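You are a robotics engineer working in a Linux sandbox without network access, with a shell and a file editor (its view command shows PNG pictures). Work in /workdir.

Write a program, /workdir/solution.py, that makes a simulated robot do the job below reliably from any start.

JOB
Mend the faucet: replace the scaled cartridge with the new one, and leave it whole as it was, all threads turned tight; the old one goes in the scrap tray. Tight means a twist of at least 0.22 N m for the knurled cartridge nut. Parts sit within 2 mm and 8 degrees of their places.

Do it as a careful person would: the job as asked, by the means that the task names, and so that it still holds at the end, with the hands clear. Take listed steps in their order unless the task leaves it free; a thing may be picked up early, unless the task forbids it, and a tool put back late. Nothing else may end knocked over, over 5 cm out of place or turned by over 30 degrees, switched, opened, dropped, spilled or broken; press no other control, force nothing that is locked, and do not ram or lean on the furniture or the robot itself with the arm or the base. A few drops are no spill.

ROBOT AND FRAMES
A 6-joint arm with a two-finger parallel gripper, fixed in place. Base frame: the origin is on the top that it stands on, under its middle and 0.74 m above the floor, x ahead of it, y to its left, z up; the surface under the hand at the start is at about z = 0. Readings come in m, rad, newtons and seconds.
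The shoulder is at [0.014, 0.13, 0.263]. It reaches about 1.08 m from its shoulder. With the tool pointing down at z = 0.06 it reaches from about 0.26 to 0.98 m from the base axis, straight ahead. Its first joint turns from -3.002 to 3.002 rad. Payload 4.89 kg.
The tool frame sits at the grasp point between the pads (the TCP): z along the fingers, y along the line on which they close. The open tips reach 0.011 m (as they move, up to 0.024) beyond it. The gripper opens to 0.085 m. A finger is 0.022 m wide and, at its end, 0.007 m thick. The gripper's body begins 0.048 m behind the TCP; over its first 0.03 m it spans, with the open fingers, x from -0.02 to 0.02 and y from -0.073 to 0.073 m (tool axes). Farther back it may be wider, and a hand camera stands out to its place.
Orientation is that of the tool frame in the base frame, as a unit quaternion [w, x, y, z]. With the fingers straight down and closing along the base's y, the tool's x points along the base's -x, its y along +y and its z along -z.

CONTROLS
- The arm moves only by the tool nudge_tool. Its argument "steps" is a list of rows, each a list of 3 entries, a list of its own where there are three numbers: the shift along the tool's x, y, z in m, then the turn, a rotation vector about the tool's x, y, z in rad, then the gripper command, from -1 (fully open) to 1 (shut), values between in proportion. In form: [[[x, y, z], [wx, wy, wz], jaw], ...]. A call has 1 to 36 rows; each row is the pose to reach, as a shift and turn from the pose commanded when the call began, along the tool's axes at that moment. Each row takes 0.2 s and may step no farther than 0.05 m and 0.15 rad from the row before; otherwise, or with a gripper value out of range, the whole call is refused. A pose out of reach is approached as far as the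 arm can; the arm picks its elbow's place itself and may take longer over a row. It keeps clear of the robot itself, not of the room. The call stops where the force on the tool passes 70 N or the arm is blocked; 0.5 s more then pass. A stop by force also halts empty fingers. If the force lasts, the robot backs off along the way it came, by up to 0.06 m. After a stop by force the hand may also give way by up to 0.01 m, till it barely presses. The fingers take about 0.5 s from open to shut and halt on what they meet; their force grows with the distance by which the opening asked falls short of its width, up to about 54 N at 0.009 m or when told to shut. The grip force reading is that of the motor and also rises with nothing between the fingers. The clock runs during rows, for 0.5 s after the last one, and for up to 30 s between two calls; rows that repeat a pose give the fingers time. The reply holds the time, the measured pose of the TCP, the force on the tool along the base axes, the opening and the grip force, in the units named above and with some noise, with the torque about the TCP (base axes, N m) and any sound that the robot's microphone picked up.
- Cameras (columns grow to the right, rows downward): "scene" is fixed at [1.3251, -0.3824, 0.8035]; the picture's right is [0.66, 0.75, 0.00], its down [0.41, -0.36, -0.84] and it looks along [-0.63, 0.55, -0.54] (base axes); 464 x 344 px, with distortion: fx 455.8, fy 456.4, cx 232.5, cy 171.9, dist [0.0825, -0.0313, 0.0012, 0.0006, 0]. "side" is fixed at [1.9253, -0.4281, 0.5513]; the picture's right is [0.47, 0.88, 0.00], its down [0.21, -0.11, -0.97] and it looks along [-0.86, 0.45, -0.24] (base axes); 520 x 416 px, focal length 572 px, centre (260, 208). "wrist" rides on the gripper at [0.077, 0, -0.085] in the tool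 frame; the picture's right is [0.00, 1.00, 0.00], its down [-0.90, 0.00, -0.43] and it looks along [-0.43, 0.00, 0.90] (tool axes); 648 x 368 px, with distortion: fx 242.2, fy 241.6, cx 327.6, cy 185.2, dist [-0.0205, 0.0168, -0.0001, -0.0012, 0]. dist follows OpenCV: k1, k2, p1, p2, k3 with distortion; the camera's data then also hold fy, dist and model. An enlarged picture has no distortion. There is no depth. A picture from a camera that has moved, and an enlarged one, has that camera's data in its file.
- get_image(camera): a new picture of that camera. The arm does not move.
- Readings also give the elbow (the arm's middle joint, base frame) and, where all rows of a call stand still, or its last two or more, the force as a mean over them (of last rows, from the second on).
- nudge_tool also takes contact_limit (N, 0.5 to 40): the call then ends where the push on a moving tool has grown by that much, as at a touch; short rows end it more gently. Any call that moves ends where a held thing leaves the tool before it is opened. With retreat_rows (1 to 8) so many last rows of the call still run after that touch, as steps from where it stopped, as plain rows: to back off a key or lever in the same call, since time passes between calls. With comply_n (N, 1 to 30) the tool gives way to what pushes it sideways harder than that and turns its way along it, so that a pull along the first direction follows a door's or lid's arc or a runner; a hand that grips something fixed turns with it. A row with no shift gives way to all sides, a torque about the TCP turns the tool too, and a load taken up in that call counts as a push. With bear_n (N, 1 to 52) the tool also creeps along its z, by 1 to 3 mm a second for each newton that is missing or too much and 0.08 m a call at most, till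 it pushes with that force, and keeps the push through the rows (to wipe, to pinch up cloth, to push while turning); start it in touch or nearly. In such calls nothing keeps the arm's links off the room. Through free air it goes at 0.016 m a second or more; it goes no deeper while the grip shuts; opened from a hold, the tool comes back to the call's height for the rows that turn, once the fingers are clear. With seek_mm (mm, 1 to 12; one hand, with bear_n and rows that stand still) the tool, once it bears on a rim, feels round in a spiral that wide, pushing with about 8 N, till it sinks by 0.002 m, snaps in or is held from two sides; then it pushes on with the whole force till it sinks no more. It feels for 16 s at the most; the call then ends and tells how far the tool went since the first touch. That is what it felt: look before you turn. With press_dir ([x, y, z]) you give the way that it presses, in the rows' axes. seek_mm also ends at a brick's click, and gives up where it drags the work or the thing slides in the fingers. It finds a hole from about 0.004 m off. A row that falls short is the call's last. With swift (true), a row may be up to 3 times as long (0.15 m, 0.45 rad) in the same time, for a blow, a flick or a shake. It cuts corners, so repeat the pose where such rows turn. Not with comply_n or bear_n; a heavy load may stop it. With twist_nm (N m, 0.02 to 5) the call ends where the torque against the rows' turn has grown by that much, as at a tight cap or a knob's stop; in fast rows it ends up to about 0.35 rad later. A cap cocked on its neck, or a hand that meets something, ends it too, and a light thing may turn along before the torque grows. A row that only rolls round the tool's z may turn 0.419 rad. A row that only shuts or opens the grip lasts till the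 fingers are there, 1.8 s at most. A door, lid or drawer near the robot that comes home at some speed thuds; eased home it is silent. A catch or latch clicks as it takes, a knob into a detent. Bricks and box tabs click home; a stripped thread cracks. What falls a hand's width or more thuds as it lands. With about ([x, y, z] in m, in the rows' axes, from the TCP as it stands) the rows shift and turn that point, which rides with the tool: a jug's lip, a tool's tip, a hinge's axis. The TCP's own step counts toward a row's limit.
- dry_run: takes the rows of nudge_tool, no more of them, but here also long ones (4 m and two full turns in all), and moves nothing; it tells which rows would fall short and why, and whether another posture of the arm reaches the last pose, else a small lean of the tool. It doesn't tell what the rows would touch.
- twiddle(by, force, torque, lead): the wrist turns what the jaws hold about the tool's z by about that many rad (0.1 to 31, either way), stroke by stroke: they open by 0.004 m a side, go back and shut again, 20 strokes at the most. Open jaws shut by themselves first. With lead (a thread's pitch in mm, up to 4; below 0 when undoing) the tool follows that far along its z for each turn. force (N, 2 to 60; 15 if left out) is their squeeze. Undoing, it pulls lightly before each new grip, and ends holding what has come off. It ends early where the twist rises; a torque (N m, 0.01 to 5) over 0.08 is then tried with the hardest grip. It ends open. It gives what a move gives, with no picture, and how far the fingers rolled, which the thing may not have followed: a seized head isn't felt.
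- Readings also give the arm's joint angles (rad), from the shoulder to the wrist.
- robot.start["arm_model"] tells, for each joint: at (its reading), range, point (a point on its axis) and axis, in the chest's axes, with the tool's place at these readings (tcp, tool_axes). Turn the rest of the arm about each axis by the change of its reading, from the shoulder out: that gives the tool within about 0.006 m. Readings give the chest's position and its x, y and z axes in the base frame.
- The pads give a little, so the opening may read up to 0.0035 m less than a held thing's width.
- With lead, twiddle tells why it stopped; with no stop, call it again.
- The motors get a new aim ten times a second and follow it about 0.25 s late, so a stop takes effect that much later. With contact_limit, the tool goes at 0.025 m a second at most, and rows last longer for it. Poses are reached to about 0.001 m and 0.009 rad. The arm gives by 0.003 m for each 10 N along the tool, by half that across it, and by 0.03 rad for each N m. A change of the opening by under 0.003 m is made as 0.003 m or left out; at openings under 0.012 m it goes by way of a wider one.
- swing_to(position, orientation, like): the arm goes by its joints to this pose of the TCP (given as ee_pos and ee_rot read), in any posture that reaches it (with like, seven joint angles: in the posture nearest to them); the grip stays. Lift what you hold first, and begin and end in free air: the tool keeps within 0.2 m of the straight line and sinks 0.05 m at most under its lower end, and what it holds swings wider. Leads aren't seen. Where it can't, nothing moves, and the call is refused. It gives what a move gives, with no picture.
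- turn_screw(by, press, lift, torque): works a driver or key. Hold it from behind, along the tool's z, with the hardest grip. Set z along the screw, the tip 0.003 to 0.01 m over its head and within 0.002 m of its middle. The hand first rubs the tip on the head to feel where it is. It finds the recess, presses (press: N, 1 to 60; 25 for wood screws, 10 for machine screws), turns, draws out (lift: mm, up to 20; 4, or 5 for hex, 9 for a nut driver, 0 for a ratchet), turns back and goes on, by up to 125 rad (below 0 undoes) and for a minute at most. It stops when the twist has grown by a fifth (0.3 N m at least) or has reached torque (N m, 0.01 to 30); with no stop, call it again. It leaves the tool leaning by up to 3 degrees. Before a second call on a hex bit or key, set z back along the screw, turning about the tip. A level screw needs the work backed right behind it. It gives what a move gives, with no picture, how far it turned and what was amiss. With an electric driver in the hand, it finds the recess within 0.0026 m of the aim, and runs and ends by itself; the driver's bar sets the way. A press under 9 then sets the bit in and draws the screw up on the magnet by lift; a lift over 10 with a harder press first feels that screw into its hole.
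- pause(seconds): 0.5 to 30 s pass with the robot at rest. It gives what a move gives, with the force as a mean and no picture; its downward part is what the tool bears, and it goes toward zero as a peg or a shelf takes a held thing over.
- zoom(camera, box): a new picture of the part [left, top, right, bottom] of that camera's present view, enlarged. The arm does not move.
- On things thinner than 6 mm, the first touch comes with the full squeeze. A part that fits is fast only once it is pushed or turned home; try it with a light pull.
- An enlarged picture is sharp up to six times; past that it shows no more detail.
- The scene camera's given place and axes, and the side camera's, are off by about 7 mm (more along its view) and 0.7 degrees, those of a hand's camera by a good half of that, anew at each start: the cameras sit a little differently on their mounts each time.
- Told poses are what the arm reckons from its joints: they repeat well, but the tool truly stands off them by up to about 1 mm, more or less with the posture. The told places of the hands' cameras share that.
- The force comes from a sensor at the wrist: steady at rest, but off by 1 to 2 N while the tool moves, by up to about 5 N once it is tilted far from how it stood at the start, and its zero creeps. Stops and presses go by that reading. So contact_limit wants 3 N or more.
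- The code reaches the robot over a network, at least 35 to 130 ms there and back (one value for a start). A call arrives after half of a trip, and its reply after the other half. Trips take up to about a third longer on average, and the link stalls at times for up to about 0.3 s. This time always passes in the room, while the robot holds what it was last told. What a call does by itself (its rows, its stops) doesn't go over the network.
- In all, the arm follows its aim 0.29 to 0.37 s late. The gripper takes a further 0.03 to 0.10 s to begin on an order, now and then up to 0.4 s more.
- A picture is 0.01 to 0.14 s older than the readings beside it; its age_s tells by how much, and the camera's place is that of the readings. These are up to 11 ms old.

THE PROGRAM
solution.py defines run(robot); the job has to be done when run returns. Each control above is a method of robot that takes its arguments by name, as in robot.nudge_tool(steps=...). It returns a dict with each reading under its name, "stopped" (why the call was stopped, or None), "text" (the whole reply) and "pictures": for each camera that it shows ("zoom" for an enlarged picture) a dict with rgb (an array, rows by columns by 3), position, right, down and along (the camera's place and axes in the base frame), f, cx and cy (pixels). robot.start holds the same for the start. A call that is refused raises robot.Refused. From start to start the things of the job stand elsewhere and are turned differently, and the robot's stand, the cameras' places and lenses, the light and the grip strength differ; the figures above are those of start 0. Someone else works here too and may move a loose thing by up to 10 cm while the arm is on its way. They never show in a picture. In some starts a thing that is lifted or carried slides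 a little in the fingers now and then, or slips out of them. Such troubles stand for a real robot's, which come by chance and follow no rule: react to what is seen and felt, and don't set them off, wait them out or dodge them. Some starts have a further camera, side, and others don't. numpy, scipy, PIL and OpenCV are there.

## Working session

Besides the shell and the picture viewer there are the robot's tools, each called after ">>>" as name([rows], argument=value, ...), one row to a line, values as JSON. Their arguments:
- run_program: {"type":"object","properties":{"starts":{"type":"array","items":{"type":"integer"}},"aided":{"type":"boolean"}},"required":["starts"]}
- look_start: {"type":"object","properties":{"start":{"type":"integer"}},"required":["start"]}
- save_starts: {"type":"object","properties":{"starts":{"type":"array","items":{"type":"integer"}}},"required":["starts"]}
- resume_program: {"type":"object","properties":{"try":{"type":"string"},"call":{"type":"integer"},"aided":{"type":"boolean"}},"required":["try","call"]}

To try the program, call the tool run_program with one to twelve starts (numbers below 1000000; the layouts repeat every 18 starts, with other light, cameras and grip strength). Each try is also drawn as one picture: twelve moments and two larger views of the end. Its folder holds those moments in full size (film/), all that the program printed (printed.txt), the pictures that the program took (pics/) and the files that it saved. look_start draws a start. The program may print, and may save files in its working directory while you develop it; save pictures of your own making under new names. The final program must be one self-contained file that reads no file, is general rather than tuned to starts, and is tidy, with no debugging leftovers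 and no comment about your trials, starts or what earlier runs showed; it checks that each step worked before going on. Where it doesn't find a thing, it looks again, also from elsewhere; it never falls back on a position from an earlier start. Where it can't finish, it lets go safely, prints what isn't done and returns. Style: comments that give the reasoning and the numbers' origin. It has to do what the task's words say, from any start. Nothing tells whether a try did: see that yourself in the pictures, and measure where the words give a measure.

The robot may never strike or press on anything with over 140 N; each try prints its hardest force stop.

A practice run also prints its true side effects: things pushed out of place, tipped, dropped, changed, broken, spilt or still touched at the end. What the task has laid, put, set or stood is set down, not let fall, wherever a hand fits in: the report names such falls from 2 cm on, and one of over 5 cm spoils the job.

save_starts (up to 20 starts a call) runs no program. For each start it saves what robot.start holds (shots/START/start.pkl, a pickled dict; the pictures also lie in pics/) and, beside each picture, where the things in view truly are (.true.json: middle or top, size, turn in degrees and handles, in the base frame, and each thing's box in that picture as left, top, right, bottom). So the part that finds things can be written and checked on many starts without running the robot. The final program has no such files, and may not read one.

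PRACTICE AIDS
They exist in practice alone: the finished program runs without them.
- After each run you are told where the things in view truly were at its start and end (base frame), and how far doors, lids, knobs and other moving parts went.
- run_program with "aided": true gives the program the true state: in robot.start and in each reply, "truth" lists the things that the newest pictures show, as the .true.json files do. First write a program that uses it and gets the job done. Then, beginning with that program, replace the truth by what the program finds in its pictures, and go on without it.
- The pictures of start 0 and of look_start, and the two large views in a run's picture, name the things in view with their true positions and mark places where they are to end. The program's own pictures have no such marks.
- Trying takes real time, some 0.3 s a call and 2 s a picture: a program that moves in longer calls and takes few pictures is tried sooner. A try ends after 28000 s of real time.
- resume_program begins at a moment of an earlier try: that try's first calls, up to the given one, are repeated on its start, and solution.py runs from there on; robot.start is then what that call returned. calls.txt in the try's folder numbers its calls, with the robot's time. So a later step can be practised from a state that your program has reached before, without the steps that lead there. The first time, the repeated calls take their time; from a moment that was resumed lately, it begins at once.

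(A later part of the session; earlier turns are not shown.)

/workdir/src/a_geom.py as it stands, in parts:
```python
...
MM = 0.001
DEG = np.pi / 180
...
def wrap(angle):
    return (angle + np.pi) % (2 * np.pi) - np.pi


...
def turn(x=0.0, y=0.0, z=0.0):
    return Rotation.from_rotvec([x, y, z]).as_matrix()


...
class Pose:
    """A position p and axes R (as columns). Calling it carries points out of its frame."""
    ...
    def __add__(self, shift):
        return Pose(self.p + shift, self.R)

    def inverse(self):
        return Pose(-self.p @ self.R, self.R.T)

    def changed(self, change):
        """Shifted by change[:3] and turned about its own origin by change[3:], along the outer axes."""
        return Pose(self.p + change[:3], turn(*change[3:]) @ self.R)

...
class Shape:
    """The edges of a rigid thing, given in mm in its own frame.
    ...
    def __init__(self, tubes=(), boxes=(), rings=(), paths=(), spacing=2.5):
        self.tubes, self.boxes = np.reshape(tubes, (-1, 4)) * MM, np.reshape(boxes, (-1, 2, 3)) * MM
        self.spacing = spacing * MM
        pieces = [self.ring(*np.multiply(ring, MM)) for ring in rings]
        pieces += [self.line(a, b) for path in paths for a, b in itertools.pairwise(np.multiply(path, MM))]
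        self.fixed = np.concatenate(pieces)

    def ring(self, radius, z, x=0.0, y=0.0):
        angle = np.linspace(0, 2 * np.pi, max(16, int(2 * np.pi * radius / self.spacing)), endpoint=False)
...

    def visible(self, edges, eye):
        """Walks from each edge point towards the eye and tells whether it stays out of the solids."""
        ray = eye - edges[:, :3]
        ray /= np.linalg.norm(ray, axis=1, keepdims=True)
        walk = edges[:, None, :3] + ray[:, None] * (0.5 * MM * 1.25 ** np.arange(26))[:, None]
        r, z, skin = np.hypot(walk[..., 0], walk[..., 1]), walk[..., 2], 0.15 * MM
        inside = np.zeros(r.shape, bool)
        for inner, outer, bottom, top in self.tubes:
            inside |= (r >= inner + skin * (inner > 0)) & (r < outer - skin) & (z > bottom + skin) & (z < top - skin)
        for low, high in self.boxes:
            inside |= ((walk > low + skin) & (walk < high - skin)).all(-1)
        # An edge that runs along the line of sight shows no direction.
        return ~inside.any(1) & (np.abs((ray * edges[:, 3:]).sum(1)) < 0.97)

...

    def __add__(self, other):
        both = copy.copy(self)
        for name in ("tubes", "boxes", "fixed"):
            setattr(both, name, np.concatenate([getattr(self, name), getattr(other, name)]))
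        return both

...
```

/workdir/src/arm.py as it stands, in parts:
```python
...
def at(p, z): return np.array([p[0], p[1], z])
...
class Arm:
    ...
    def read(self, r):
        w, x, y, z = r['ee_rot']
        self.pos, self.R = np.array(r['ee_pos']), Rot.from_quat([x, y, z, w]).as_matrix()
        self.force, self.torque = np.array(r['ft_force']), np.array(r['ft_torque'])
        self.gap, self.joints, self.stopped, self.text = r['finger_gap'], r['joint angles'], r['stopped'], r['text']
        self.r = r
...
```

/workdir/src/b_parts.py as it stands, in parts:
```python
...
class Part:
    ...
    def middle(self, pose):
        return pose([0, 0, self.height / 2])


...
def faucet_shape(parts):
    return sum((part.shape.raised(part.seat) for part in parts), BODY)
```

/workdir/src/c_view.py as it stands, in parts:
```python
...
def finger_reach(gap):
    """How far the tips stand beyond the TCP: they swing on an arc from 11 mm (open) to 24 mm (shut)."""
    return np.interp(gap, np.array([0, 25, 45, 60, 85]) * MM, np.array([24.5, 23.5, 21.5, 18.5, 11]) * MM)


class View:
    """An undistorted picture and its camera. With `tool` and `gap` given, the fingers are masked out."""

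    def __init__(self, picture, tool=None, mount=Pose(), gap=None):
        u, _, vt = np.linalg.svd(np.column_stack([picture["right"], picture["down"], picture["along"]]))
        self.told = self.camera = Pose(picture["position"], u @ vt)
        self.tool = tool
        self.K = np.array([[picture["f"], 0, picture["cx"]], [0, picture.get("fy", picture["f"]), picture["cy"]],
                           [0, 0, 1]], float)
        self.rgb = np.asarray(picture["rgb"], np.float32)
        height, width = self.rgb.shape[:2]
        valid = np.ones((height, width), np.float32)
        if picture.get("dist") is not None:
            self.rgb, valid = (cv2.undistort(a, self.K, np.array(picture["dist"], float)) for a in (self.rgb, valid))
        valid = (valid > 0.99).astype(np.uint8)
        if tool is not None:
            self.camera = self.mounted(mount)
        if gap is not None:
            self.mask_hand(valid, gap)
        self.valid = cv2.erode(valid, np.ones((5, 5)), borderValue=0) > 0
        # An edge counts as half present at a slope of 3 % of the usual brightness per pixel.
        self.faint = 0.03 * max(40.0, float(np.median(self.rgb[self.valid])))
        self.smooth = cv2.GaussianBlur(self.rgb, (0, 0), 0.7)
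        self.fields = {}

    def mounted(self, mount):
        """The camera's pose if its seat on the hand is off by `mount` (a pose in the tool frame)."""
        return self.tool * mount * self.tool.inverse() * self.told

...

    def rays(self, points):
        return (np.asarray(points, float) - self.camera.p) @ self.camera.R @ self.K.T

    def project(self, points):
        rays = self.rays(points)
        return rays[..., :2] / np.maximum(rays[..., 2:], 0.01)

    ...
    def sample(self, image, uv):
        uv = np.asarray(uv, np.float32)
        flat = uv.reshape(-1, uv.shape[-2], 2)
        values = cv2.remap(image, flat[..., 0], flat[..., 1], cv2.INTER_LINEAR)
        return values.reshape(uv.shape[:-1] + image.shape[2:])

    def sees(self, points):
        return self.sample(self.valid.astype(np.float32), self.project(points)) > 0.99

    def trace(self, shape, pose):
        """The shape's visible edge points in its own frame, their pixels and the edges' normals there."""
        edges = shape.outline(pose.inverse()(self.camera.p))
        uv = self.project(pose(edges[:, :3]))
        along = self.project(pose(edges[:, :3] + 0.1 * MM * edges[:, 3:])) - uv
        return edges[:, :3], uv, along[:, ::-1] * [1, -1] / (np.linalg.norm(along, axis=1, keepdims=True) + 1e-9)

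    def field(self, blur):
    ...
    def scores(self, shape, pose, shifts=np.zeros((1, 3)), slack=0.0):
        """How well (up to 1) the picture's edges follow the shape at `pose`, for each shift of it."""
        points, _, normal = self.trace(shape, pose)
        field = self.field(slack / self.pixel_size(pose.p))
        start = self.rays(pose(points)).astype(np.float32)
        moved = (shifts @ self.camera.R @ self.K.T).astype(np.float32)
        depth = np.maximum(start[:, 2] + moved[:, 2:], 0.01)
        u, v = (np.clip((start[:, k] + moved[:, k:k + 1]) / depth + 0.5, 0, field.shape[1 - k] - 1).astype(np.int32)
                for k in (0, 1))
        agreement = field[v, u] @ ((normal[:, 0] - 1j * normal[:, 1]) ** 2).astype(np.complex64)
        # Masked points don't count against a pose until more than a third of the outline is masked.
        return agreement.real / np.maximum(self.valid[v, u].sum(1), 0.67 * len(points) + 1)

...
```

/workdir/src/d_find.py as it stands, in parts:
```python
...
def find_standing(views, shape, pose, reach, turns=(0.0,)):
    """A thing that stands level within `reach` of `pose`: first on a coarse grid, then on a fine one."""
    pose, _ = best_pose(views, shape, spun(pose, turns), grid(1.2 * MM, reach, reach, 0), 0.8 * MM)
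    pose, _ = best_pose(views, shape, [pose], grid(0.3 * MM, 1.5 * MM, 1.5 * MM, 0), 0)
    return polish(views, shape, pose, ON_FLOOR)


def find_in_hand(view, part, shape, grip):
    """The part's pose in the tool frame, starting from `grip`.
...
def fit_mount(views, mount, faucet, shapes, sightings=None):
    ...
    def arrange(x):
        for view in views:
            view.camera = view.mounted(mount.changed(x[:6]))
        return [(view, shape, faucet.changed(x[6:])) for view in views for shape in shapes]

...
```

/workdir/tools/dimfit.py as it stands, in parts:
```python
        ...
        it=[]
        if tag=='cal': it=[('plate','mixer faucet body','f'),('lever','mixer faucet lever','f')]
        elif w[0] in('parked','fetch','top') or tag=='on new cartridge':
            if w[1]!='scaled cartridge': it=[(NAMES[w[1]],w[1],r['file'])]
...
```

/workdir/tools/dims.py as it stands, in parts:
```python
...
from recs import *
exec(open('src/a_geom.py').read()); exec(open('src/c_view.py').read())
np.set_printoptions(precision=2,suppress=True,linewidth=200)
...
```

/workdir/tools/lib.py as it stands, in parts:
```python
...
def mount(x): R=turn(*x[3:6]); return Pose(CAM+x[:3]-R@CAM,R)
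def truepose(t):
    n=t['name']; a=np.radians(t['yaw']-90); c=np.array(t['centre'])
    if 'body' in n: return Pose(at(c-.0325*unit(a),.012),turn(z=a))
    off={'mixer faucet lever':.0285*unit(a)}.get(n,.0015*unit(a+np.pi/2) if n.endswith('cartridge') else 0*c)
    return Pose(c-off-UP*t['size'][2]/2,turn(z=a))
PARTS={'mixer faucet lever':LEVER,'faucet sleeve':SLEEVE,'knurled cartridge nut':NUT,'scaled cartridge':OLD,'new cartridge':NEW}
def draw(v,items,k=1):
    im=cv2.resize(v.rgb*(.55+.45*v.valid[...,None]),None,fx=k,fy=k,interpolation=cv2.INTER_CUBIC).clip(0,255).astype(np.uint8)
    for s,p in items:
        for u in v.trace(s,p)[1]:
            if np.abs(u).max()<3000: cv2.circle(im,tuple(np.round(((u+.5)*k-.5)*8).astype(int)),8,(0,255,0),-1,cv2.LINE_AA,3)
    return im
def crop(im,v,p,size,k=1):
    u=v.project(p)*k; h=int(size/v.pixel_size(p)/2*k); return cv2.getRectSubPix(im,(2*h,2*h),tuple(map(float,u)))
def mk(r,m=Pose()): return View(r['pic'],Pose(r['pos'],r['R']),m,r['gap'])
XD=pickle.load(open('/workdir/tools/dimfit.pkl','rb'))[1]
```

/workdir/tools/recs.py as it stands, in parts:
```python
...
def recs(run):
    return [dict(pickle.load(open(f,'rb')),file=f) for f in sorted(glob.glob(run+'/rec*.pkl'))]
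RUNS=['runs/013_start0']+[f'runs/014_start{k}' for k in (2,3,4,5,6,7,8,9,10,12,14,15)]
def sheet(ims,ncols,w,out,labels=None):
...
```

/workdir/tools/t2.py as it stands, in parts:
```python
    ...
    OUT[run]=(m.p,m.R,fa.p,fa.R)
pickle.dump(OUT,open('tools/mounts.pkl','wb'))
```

```bash
cd /workdir; cat > tools/t3.py <<'E'
from lib import *
M=pickle.load(open('tools/mounts.pkl','rb')); rng=np.random.default_rng(0); st={}
def add(k,*v): st.setdefault(k,[]).append(v)
ORDER=[NEW,NUT,SLEEVE,LEVER]
for run in RUNS:
    m=Pose(*M[run][:2]); fa=Pose(*M[run][2:])
    for r in recs(run):
        w=r['tag'].split(' ',1); T=r['truth']
        if len(w)<2 or w[1] not in T: continue
        part=PARTS[w[1]]; P=truepose(T[w[1]]); v=mk(r,m); bad=run[-2:] in('t2','15') and r['file'][-7:-4]>'017'
        if T[w[1]]['tilt']>20: continue
        if w[0] in('parked','fetch','top') or r['tag']=='on new cartridge':
            P.p[2]=.012 if part is not OLD else .016
            g=P+at(rng.uniform(-.008,.008,2),0); t0=time.time()
            q,sc=find_standing([v],part.shape,g,.015,np.arange(-3,4)*4*DEG if part in(LEVER,NEW,OLD) else [0])
            neg=max(find_standing([v],o.rough,g,.015)[1] for o in(NUT,SLEEVE,NEW,LEVER) if o.radius!=part.radius)
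            add(w[0]+' '+part.name,sc,neg,*(v.tool.R.T@(q.p-P.p))[:2]*1e3,wrap(q.azimuth-P.azimuth)/DEG if part in(LEVER,NEW,OLD) else 0,time.time()-t0)
        if w[0] in('held','lifted','low'):
            H=v.tool.inverse()*P
            if np.hypot(*H.p[:2])>.005: continue
            yaw=np.round(H.azimuth/(np.pi/2))*np.pi/2; G=Pose([0,0,part.hold],turn(z=yaw)@turn(x=np.pi)); t0=time.time()
            h,sc=find_in_hand(v,part,part.shape,G); e=(part.middle(h)-part.middle(H))*1e3
            pitch=np.arctan2(h.R[0,2],-h.R[2,2])/DEG
            add('hand '+part.name,sc,0,*e,pitch,wrap(h.azimuth-H.azimuth)/DEG if part in(LEVER,NEW,OLD) else 0)
            if abs(pitch)>1.2 or T[w[1]]['tilt'] or np.abs(e).max()>1.5 or sc<.4: print(r['file'],r['tag'],round(sc,2),e,'pitch',round(pitch,1),T[w[1]]['tilt'],h.p*1e3)
        if not bad and (w[0] in('on','seated') and r['tag']!='on new cartridge' or w[0]=='held'):
            k=ORDER.index(part) if part is not OLD else 0; S=faucet_shape(ORDER[:k+(w[0]!='held')])
            q,sc=find_standing([v],S,fa+at(rng.uniform(-.003,.003,2),0),.006,np.array([-3,0,3])*DEG)
            F=truepose(T['mixer faucet body']) if 'mixer faucet body' in T else fa
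            neg=find_standing([v],S,fa+[.04,.02,0],.006,np.array([-3,0,3])*DEG)[1]
            add('faucet '+w[0]+' '+part.name,sc,neg,*(v.tool.R.T@(q.p-fa.p))[:2]*1e3,wrap(q.azimuth-fa.azimuth)/DEG)
for k,v in sorted(st.items()):
    v=np.array(v); print(f'{k:32} n={len(v)} score min/med {v[:,0].min():.2f} {np.median(v[:,0]):.2f} neg {v[:,1].max():.2f} mean',v[:,2:].mean(0),'sd',v[:,2:].std(0),'max',np.abs(v[:,2:]).max(0))
E
time python3 tools/t3.py
```

```text
runs/013_start0/rec022.pkl held scaled cartridge 0.47 [ 2.71 -0.43  5.39] pitch 9.1 0 [-1.87 -0.14 71.93]
runs/013_start0/rec024.pkl low scaled cartridge 0.59 [ 2.97 -0.65  5.33] pitch 10.6 0 [-1.88 -0.71 71.63]
runs/013_start0/rec028.pkl lifted new cartridge 0.52 [ 2.74 -0.78  2.26] pitch 12.9 0 [-3.29 -0.35 68.13]
runs/013_start0/rec029.pkl held new cartridge 0.72 [-5.74  1.35 10.47] pitch -3.6 0 [-3.24  0.92 77.21]
runs/013_start0/rec042.pkl lifted mixer faucet lever 0.83 [-0.05 -1.    0.42] pitch -0.6 1 [ 0.06 -0.27 25.42]
runs/014_start2/rec014.pkl held faucet sleeve 0.78 [ 1.    0.03 -0.38] pitch -1.7 2 [-0.1  -0.27 21.01]
runs/014_start2/rec015.pkl low faucet sleeve 0.75 [ 0.52 -0.48 -0.41] pitch -3.3 3 [-0.23 -0.24 15.27]
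runs/014_start2/rec022.pkl held scaled cartridge 0.56 [ 3.38 -0.21  1.76] pitch 12.6 0 [-2.01  0.04 68.85]
runs/014_start2/rec024.pkl low scaled cartridge 0.56 [ 4.9  -0.54  0.26] pitch 9.7 0 [ 0.63 -0.58 67.24]
runs/014_start2/rec028.pkl lifted new cartridge 0.54 [ 1.47 -0.3   4.58] pitch 12.1 0 [-4.38 -0.3  70.74]
runs/014_start2/rec029.pkl held new cartridge 0.51 [0.81 0.37 2.81] pitch 10.2 0 [-3.74  0.18 73.05]
runs/014_start3/rec022.pkl held scaled cartridge 0.49 [-0.13 -0.44  8.93] pitch 13.4 0 [-7.09 -0.23 75.44]
runs/014_start3/rec024.pkl low scaled cartridge 0.53 [1.96 0.21 8.41] pitch 11.8 0 [-4.51  0.04 74.1 ]
runs/014_start3/rec028.pkl lifted new cartridge 0.51 [ 1.71 -0.19  2.22] pitch 12.1 0 [-3.89 -0.02 68.87]
runs/014_start3/rec029.pkl held new cartridge 0.51 [ 3.06 -0.72  2.19] pitch 12.1 0 [-3.88 -0.12 68.84]
runs/014_start4/rec022.pkl held scaled cartridge 0.51 [ 1.64 -0.09  2.9 ] pitch 12.2 0 [-4.06  0.39 69.24]
runs/014_start4/rec024.pkl low scaled cartridge 0.55 [3.53 0.07 0.26] pitch 9.6 0 [-1.28 -0.2  66.75]
runs/014_start4/rec028.pkl lifted new cartridge 0.49 [0.69 0.33 4.24] pitch 9.1 0 [-3.83  0.01 70.88]
runs/014_start4/rec029.pkl held new cartridge 0.56 [0.34 1.15 7.78] pitch 6.4 0 [-3.09  0.8  74.8 ]
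runs/014_start5/rec022.pkl held scaled cartridge 0.52 [ 2.1  -0.26  3.65] pitch 12.3 0 [-3.51  0.33 70.38]
runs/014_start5/rec024.pkl low scaled cartridge 0.47 [ 1.48 -1.07  8.76] pitch 11.0 0 [-3.91  0.2  75.53]
runs/014_start5/rec028.pkl lifted new cartridge 0.46 [ 3.03 -0.95  2.36] pitch 10.9 0 [-2.59 -0.07 68.03]
runs/014_start5/rec029.pkl held new cartridge 0.52 [ 1.31 -0.68  4.47] pitch 10.3 0 [-3.28 -0.79 70.9 ]
runs/014_start5/rec033.pkl lifted knurled cartridge nut 0.84 [ 0.41 -0.05 -0.03] pitch 0.2 1 [-0.06  0.09 23.27]
runs/014_start5/rec034.pkl held knurled cartridge nut 0.81 [ 0.01  0.39 -0.49] pitch 0.3 1 [-1.04  0.19 23.51]
runs/014_start6/rec022.pkl held scaled cartridge 0.49 [0.13 1.08 4.97] pitch 6.0 0 [-2.89  1.2  71.41]
runs/014_start6/rec024.pkl low scaled cartridge 0.54 [2.67 0.99 4.88] pitch 10.7 0 [-2.66  0.38 71.68]
runs/014_start6/rec028.pkl lifted new cartridge 0.55 [2.05 0.19 1.84] pitch 12.3 0 [-4.5   0.09 68.28]
runs/014_start6/rec029.pkl held new cartridge 0.54 [1.66 1.19 3.99] pitch 11.6 0 [-4.64  0.35 69.9 ]
runs/014_start7/rec022.pkl held scaled cartridge 0.49 [ 5.06 -0.16 -1.38] pitch 11.9 0 [-1.28 -0.63 65.  ]
runs/014_start7/rec024.pkl low scaled cartridge 0.54 [ 3.79 -0.16  2.79] pitch 9.2 0 [-0.72  0.33 69.02]
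runs/014_start7/rec028.pkl lifted new cartridge 0.51 [1.53 0.28 5.46] pitch 11.7 0 [-4.37  0.63 72.06]
runs/014_start7/rec029.pkl held new cartridge 0.63 [-1.87 -0.97  3.39] pitch -2.6 0 [-0.76 -0.82 70.56]
runs/014_start8/rec011.pkl low mixer faucet lever 0.8 [-0.21 -0.33 -1.24] pitch 1.9 2 [-0.33  0.3  24.96]
runs/014_start8/rec022.pkl held scaled cartridge 0.44 [ 2.67 -0.32  2.69] pitch 8.1 0 [-1.41 -0.06 69.4 ]
runs/014_start8/rec024.pkl low scaled cartridge 0.54 [ 2.3  -0.26  8.11] pitch 10.4 0 [-2.82 -0.52 74.53]
runs/014_start8/rec028.pkl lifted new cartridge 0.42 [0.82 0.29 6.01] pitch 13.2 0 [-6.45  0.35 72.95]
runs/014_start8/rec029.pkl held new cartridge 0.55 [ 2.31 -0.3   8.48] pitch 8.9 0 [-3.18 -0.82 75.63]
runs/014_start8/rec043.pkl held mixer faucet lever 0.81 [-0.23 -1.22 -1.5 ] pitch 3.1 3 [-1.14 -0.93 25.59]
runs/014_start9/rec022.pkl held scaled cartridge 0.56 [1.69 0.49 7.62] pitch 10.6 1 [-3.88  0.11 74.32]
runs/014_start9/rec024.pkl low scaled cartridge 0.54 [ 3.29 -0.51  3.65] pitch 9.3 0 [-2.44 -0.47 72.17]
runs/014_start9/rec028.pkl lifted new cartridge 0.51 [ 2.97 -0.59  1.41] pitch 11.2 0 [-2.7   0.08 67.96]
runs/014_start9/rec029.pkl held new cartridge 0.73 [-3.16  0.48  5.63] pitch -3.4 0 [-0.65  0.69 72.78]
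runs/014_start9/rec034.pkl held knurled cartridge nut 0.83 [ 0.66 -0.33 -0.91] pitch 0.0 1 [ 0.04 -0.1  22.29]
runs/014_start10/rec022.pkl held scaled cartridge 0.47 [-0.35  0.27  9.77] pitch 12.1 0 [-6.01 -0.4  76.32]
runs/014_start10/rec024.pkl low scaled cartridge 0.57 [2.5  0.01 3.67] pitch 9.0 0 [-1.7  -1.09 70.02]
runs/014_start10/rec028.pkl lifted new cartridge 0.61 [-2.23 -0.25  5.65] pitch -3.4 0 [-0.56 -0.79 72.8 ]
runs/014_start10/rec029.pkl held new cartridge 0.66 [-1.89 -0.09  5.99] pitch -1.5 0 [-1.39  0.57 73.48]
runs/014_start10/rec043.pkl held mixer faucet lever 0.79 [-0.58 -0.1   0.65] pitch -0.3 1 [ 0.91  0.47 25.96]
runs/014_start12/rec022.pkl held scaled cartridge 0.44 [ 1.35 -0.06  8.65] pitch 11.0 0 [-4.58  0.62 75.22]
runs/014_start12/rec024.pkl low scaled cartridge 0.53 [ 1.54 -0.15  8.  ] pitch 10.1 0 [-3.6   0.38 75.35]
runs/014_start12/rec028.pkl lifted new cartridge 0.56 [-1.94  0.35  4.86] pitch -3.1 0 [ 0.3   0.24 71.52]
runs/014_start12/rec029.pkl held new cartridge 0.59 [-2.63 -0.2   5.66] pitch -2.5 0 [ 0.74 -0.53 72.74]
runs/014_start12/rec034.pkl held knurled cartridge nut 0.86 [ 0.27  0.11 -0.86] pitch 0.2 1 [-0.18 -0.27 23.14]
runs/014_start14/rec022.pkl held scaled cartridge 0.42 [1.46 0.19 6.53] pitch 11.5 0 [-3.5  -0.1  73.76]
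runs/014_start14/rec024.pkl low scaled cartridge 0.55 [2.25 0.31 3.54] pitch 9.4 0 [-2.17  0.01 70.85]
runs/014_start14/rec028.pkl lifted new cartridge 0.49 [-4.13  0.44  6.44] pitch -3.2 0 [-1.94  0.29 73.5 ]
runs/014_start14/rec029.pkl held new cartridge 0.59 [-2.86  0.17  6.43] pitch -3.3 0 [-0.8   0.13 74.08]
runs/014_start14/rec039.pkl held faucet sleeve 0.87 [ 1.52 -0.08 -0.52] pitch -0.2 0 [-0.06  0.34 26.99]
runs/014_start15/rec022.pkl held scaled cartridge 0.51 [-1.97 -0.34  4.63] pitch -2.6 0 [-0.63 -0.18 71.  ]
runs/014_start15/rec024.pkl low scaled cartridge 0.53 [ 2.95 -0.22  5.98] pitch 10.7 0 [-2.49 -0.29 71.87]
runs/014_start15/rec028.pkl lifted new cartridge 0.54 [ 1.62 -0.35  3.93] pitch 11.7 0 [-3.57 -0.04 70.23]
runs/014_start15/rec029.pkl held new cartridge 0.67 [-2.23 -0.2   4.35] pitch -3.0 0 [-0.49 -0.51 72.01]
runs/014_start15/rec039.pkl held faucet sleeve 0.8 [-0.23  0.62 -0.53] pitch 0.1 1 [ 3.02  0.51 26.27]
faucet held cartridge nut        n=22 score min/med 0.64 0.71 neg 0.11 mean [-0.01 -0.15  0.01] sd [0.26 0.29 0.34] max [0.8  0.77 0.77]
faucet held lever                n=24 score min/med 0.29 0.38 neg 0.18 mean [ 0.07 -0.24 -0.13] sd [0.71 1.06 1.43] max [2.48 3.14 3.95]
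faucet held new cartridge        n=11 score min/med 0.73 0.76 neg 0.23 mean [ 0.04 -0.14  0.07] sd [0.27 0.33 0.15] max [0.58 0.78 0.36]
faucet held scaled cartridge     n=11 score min/med 0.73 0.78 neg 0.16 mean [ 0.07 -0.2   0.12] sd [0.29 0.29 0.25] max [0.6  0.61 0.79]
faucet held sleeve               n=24 score min/med 0.74 0.79 neg 0.13 mean [0.12 0.08 0.07] sd [0.26 0.22 0.19] max [0.84 0.53 0.43]
faucet on cartridge nut          n=13 score min/med 0.77 0.81 neg 0.16 mean [-0.12 -0.09  0.08] sd [0.22 0.18 0.23] max [0.56 0.35 0.42]
faucet on lever                  n=13 score min/med 0.68 0.76 neg 0.15 mean [-0.17  0.09 -0.06] sd [0.13 0.17 0.21] max [0.45 0.39 0.56]
faucet on scaled cartridge       n=11 score min/med 0.74 0.78 neg 0.13 mean [ 0.24 -0.07  0.27] sd [0.36 0.23 0.28] max [0.67 0.6  0.56]
faucet on sleeve                 n=13 score min/med 0.66 0.69 neg 0.14 mean [-0.21  0.09 -0.02] sd [0.3  0.14 0.17] max [0.69 0.32 0.52]
faucet seated cartridge nut      n=11 score min/med 0.71 0.80 neg 0.12 mean [-0.04  0.23 -0.01] sd [0.21 0.24 0.3 ] max [0.39 0.55 0.48]
faucet seated lever              n=11 score min/med 0.44 0.75 neg 0.15 mean [-0.37  0.12  0.13] sd [0.32 0.29 0.25] max [0.92 0.53 0.44]
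faucet seated new cartridge      n=11 score min/med 0.67 0.73 neg 0.10 mean [ 0.37  0.15 -0.11] sd [0.34 0.28 0.45] max [1.16 0.64 1.  ]
faucet seated sleeve             n=11 score min/med 0.59 0.68 neg 0.12 mean [-0.23  0.15  0.08] sd [0.38 0.23 0.23] max [0.75 0.57 0.36]
fetch cartridge nut              n=12 score min/med 0.79 0.82 neg 0.41 mean [-0.23  0.08  0.    0.14] sd [0.45 0.5  0.   0.01] max [1.06 0.92 0.   0.16]
fetch lever                      n=12 score min/med 0.84 0.92 neg 0.50 mean [ 0.05 -0.44  0.14  0.15] sd [0.49 0.65 0.3  0.01] max [1.3  1.37 0.69 0.16]
fetch sleeve                     n=12 score min/med 0.88 0.91 neg 0.38 mean [-0.36 -0.24  0.    0.13] sd [0.56 0.32 0.   0.01] max [0.95 0.82 0.   0.15]
hand cartridge nut               n=47 score min/med 0.77 0.84 neg 0.00 mean [ 0.07  0.1  -0.28  0.24  0.  ] sd [0.56 0.44 0.38 0.11 0.  ] max [1.31 1.21 0.91 0.47 0.  ]
hand lever                       n=50 score min/med 0.74 0.82 neg 0.00 mean [-0.02 -0.35  0.26 -0.09 -0.08] sd [0.44 0.46 0.5  0.59 0.47] max [1.15 1.25 1.5  3.12 1.1 ]
hand new cartridge               n=26 score min/med 0.42 0.54 neg 0.00 mean [-0.02  0.    4.73  5.66  0.24] sd [2.46 0.61 2.14 6.94 1.  ] max [ 5.74  1.35 10.47 13.2   2.3 ]
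hand scaled cartridge            n=26 score min/med 0.42 0.53 neg 0.00 mean [ 2.15 -0.09  4.99  9.99 -0.25] sd [1.53 0.46 2.94 2.96 1.51] max [ 5.06  1.08  9.77 13.35  3.31]
hand sleeve                      n=50 score min/med 0.68 0.84 neg 0.00 mean [-0.04 -0.29 -0.22 -0.16  0.  ] sd [0.63 0.41 0.39 0.52 0.  ] max [1.52 1.27 0.95 3.27 0.  ]
on new cartridge                 n=13 score min/med 0.78 0.84 neg 0.27 mean [-0.03  0.01 -0.07  0.16] sd [0.54 0.49 0.34 0.01] max [0.97 0.96 0.81 0.19]
parked cartridge nut             n=12 score min/med 0.80 0.83 neg 0.29 mean [-0.17  0.06  0.    0.13] sd [0.43 0.47 0.   0.01] max [1.01 1.06 0.   0.15]
parked lever                     n=13 score min/med 0.85 0.91 neg 0.51 mean [ 0.04 -0.3   0.09  0.15] sd [0.47 0.68 0.33 0.01] max [1.04 1.14 0.69 0.19]
parked scaled cartridge          n=13 score min/med 0.74 0.78 neg 0.31 mean [ 0.24 -0.2   0.03  0.15] sd [0.36 0.58 0.44 0.01] max [0.74 1.5  0.8  0.17]
parked sleeve                    n=13 score min/med 0.88 0.92 neg 0.37 mean [-0.32 -0.21  0.    0.13] sd [0.53 0.28 0.   0.01] max [1.02 0.67 0.   0.15]
top new cartridge                n=13 score min/med 0.86 0.91 neg 0.27 mean [-0.27 -0.03 -0.16  0.14] sd [0.51 0.47 0.19 0.01] max [1.   0.8  0.48 0.15]
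real	1m31.892s
user	3m0.050s
sys	0m0.945s
```

```bash
cd /workdir; python3 - <<'E'
s=open('src/a_geom.py').read()
i=s.index('    def visible(self'); j=s.index('    def __add__(self, other):\n        both')
s=s[:i]+'''    def hides(self, points, eye):
        """Whether the line from each point to the eye cuts a solid. Solids are shrunk so as to spare their own edges."""
        skin, ray = 0.15 * MM, eye - points + 1e-9
        hidden = np.zeros(len(points), bool)
        for low, high in self.boxes:
            a, b = (low + skin - points) / ray, (high - skin - points) / ray
            hidden |= np.maximum(a, b).min(1) > np.maximum(np.minimum(a, b).max(1), 0)
        flat = (ray[:, :2] ** 2).sum(1)
        nearest = -(points[:, :2] * ray[:, :2]).sum(1) / flat
        miss = (points[:, :2] ** 2).sum(1) - flat * nearest ** 2
        for inner, outer, bottom, top in self.tubes:
            a, b = (bottom + skin - points[:, 2]) / ray[:, 2], (top - skin - points[:, 2]) / ray[:, 2]
            wall, bore = (np.sqrt(np.maximum(r * r - miss, 0) / flat) for r in (outer - skin, inner + skin))
            enter = np.maximum(np.maximum(np.minimum(a, b), nearest - wall), 0)
            leave = np.minimum(np.maximum(a, b), nearest + wall)
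            hidden |= (leave > enter) & ~((inner > 0) & (enter > nearest - bore) & (leave < nearest + bore))
        return hidden

    def outline(self, eye):
        """The edges seen from `eye`, less those that run along the line of sight and so show no direction."""
        edges = self.edges(eye)
        ray = eye - edges[:, :3]
        across = np.abs((ray * edges[:, 3:]).sum(1)) < 0.97 * np.linalg.norm(ray, axis=1)
        return edges[across & ~self.hides(edges[:, :3], eye)]

'''+s[j:]
s=s.replace("self.fixed = np.concatenate(pieces)\n\n    def ring","self.fixed = np.concatenate([np.zeros((0, 6))] + pieces)\n\n    def ring")
open('src/a_geom.py','w').write(s)
s=open('src/c_view.py').read()
i=s.index('class View:'); j=s.index('    def rays(self')
s=s[:i]+'''def fingers(gap):
    """The pads, links and knuckles as boxes in the tool frame."""
    tip, inner = finger_reach(gap) / MM, gap / 2 / MM
    blocks = [(11.5, inner, inner + 8, tip - 22, tip), (11.5, inner, inner + 15, tip - 45, tip - 20),
              (20, inner + 5, inner + 34, tip - 70, tip - 40), (20, 0, 73, -75, -48)]
    return Shape(boxes=[((-x, min(side * y0, side * y1), z0), (x, max(side * y0, side * y1), z1))
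                        for x, y0, y1, z0, z1 in blocks for side in (1, -1)])


class View:
    """An undistorted picture and its camera.

    For the wrist camera, `seat` is its told pose in the tool frame and `mount` the correction to that.
    `blockers` are (shape, pose) of things that stand before whatever is looked for.
    """

    def __init__(self, picture, seat=Pose(), mount=Pose()):
        u, _, vt = np.linalg.svd(np.column_stack([picture["right"], picture["down"], picture["along"]]))
        self.seat, self.tool = seat, Pose(picture["position"], u @ vt) * seat.inverse()
        self.remount(mount)
        self.K = np.array([[picture["f"], 0, picture["cx"]], [0, picture.get("fy", picture["f"]), picture["cy"]],
                           [0, 0, 1]], float)
        self.rgb = np.asarray(picture["rgb"], np.float32)
        valid = np.ones(self.rgb.shape[:2], np.float32)
        if picture.get("dist") is not None:
            self.rgb, valid = (cv2.undistort(a, self.K, np.array(picture["dist"], float)) for a in (self.rgb, valid))
        self.valid = cv2.erode(np.float32(valid > 0.99), np.ones((5, 5)), borderValue=0)
        # An edge counts as half present at a slope of 3 % of the usual brightness per pixel.
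        self.faint = 0.03 * max(40.0, float(np.median(self.rgb)))
        self.smooth = cv2.GaussianBlur(self.rgb, (0, 0), 0.7)
        self.blockers, self.fields = [], {}

    def remount(self, mount):
        self.camera = self.tool * mount * self.seat

    def mask(self, shape, pose):
        """Leaves out the pixels that the shape's boxes cover."""
        for low, high in shape.boxes:
            corners = self.project(pose(list(itertools.product(*zip(low - MM, high + MM)))))
            cv2.fillConvexPoly(self.valid, cv2.convexHull(np.round(corners).astype(np.int32)), 0)

'''+s[j:]
s=s.replace("self.valid.astype(np.float32)","self.valid")
s=s.replace('''        """The shape's visible edge points in its own frame, their pixels and the edges' normals there."""
        edges = shape.outline(pose.inverse()(self.camera.p))
''','''        """The shape's visible edge points in its own frame, their pixels and the edges' normals there."""
        edges = shape.outline(pose.inverse()(self.camera.p))
        for blocker, place in self.blockers:
            inward = place.inverse()
            edges = edges[~blocker.hides(inward(pose(edges[:, :3])), inward(self.camera.p))]
''')
s=s.replace('''        # Masked points don't count against a pose until more than a third of the outline is masked.
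        return agreement.real / np.maximum(self.valid[v, u].sum(1), 0.67 * len(points) + 1)''','''        # Points off the picture don't count against a pose until they are over a third of the outline.
        return agreement.real / np.maximum(self.valid[v, u].sum(1), max(0.67 * len(points), 25))''')
s=s.replace('''        uv = np.asarray(uv, np.float32)
''','''        uv = np.asarray(uv, np.float32)
        if uv.size == 0:
            return np.zeros(uv.shape[:-1] + image.shape[2:], np.float32)
''')
open('src/c_view.py','w').write(s)
s=open('src/d_find.py').read()
s=s.replace("view.camera = view.mounted(mount.changed(x[:6]))","view.remount(mount.changed(x[:6]))")
open('src/d_find.py','w').write(s)
s=open('tools/lib.py').read()
s=s.replace("def mk(r,m=Pose()): return View(r['pic'],Pose(r['pos'],r['R']),m,r['gap'])","""def mk(r,m=Pose()):
    v=View(r['pic'],Pose(r['pos'],r['R']).inverse()*View(r['pic']).camera,m)
    if 'dist' in r['pic']: v.mask(fingers(r['gap']),v.tool)
    else: v.blockers.append((fingers(r['gap']),v.tool))
    return v""")
open('tools/lib.py','w').write(s)
E
cat > tools/t4.py <<'E'
from lib import *
M=pickle.load(open('tools/mounts.pkl','rb')); ims=[]; E={}
for run in RUNS:
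    m=Pose(*M[run][:2])
    for r in recs(run):
        w=r['tag'].split(' ',1); T=r['truth']
        if len(w)<2 or w[1] not in T or w[0] not in('held','lifted','low') or 'nut' in w[1] or 'cartridge' not in w[1]: continue
        part=PARTS[w[1]]; P=truepose(T[w[1]]); v=mk(r,m); H=v.tool.inverse()*P
        yaw=np.round(H.azimuth/(np.pi/2))*np.pi/2; G=Pose([0,0,part.hold],turn(z=yaw)@turn(x=np.pi))
        h,sc=find_in_hand(v,part,part.shape,G); e=(part.middle(h)-part.middle(H))*1e3; pitch=np.arctan2(h.R[0,2],-h.R[2,2])/DEG
        E.setdefault(part.name,[]).append([sc,*e,pitch,wrap(h.azimuth-H.azimuth)/DEG])
        if w[0]=='held' and len(ims)<10: ims.append(crop(draw(v,[(part.shape,v.tool*h)],3),v,part.middle(P),.06,3))
for k,e in E.items(): e=np.array(e); print(k,e.mean(0),e.std(0),e.min(0),e.max(0))
sheet(ims,5,320,'view/a.png')
E
python3 tools/t4.py
```

```text
scaled cartridge [ 0.65 -0.36 -0.18 -0.94 -0.92  0.05] [0.07 2.66 0.48 3.97 4.9  0.96] [  0.5   -9.84  -1.35 -14.3  -17.4   -1.99] [0.78 2.45 0.98 5.87 5.54 2.13]
new cartridge [ 0.74 -1.22 -0.12  2.62 -1.89 -0.03] [0.04 1.13 0.51 1.67 1.2  1.3 ] [ 0.64 -3.26 -0.79 -0.28 -3.53 -2.22] [0.81 1.11 1.17 5.59 0.21 2.85]
```

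View /workdir/view/a.png

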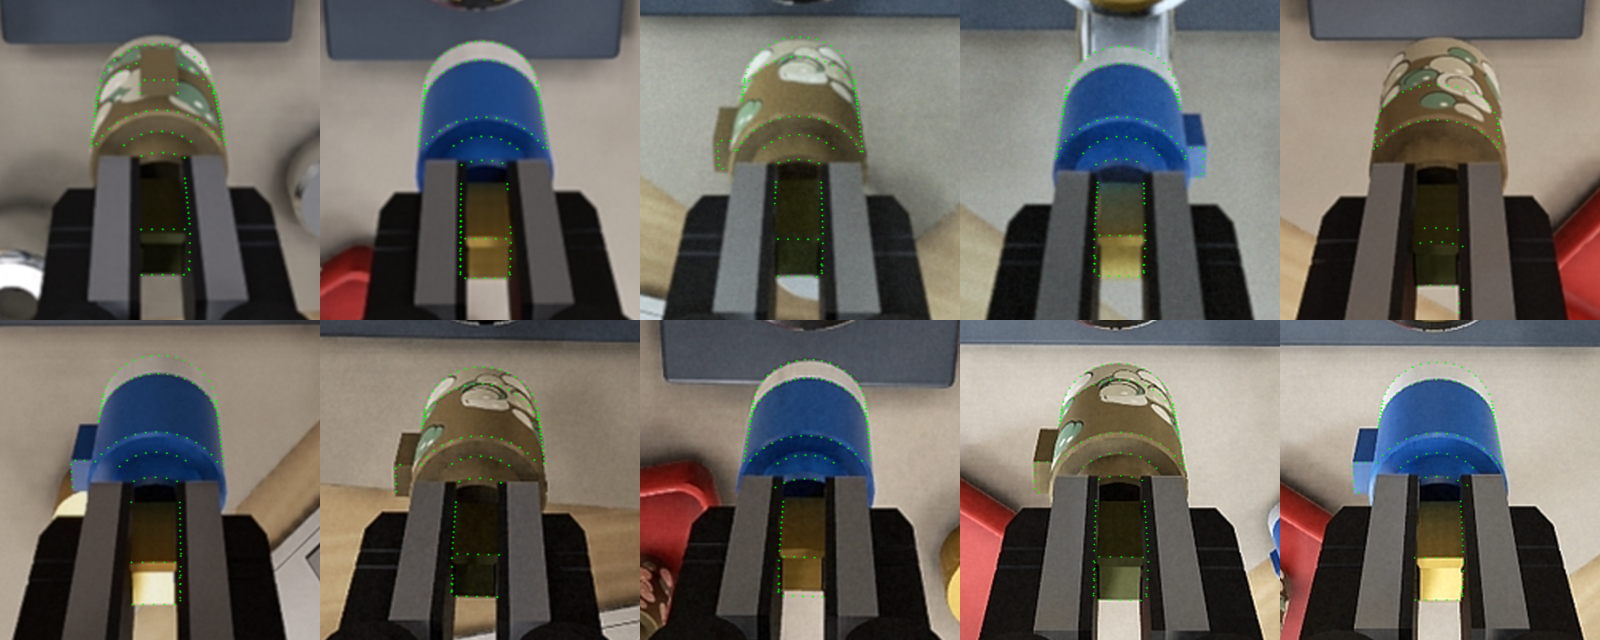

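```bash
cd /workdir; cat > tools/t5.py <<'E'
from lib import *
M=pickle.load(open('tools/mounts.pkl','rb')); ims=[]
for run in (RUNS[2],RUNS[6],RUNS[9]):
    m=Pose(*M[run][:2])
    for r in recs(run):
        if r['tag']=='on new cartridge':
            v=mk(r,m); P=truepose(r['truth']['new cartridge']); q,sc=find_standing([v],NEW.shape,P,.004)
            ims.append(crop(draw(v,[(NEW.shape,q)],3),v,NEW.middle(P),.055,3))
sheet(ims,3,520,'view/a.png')
E
python3 tools/t5.py
```

```text
(no output)
```

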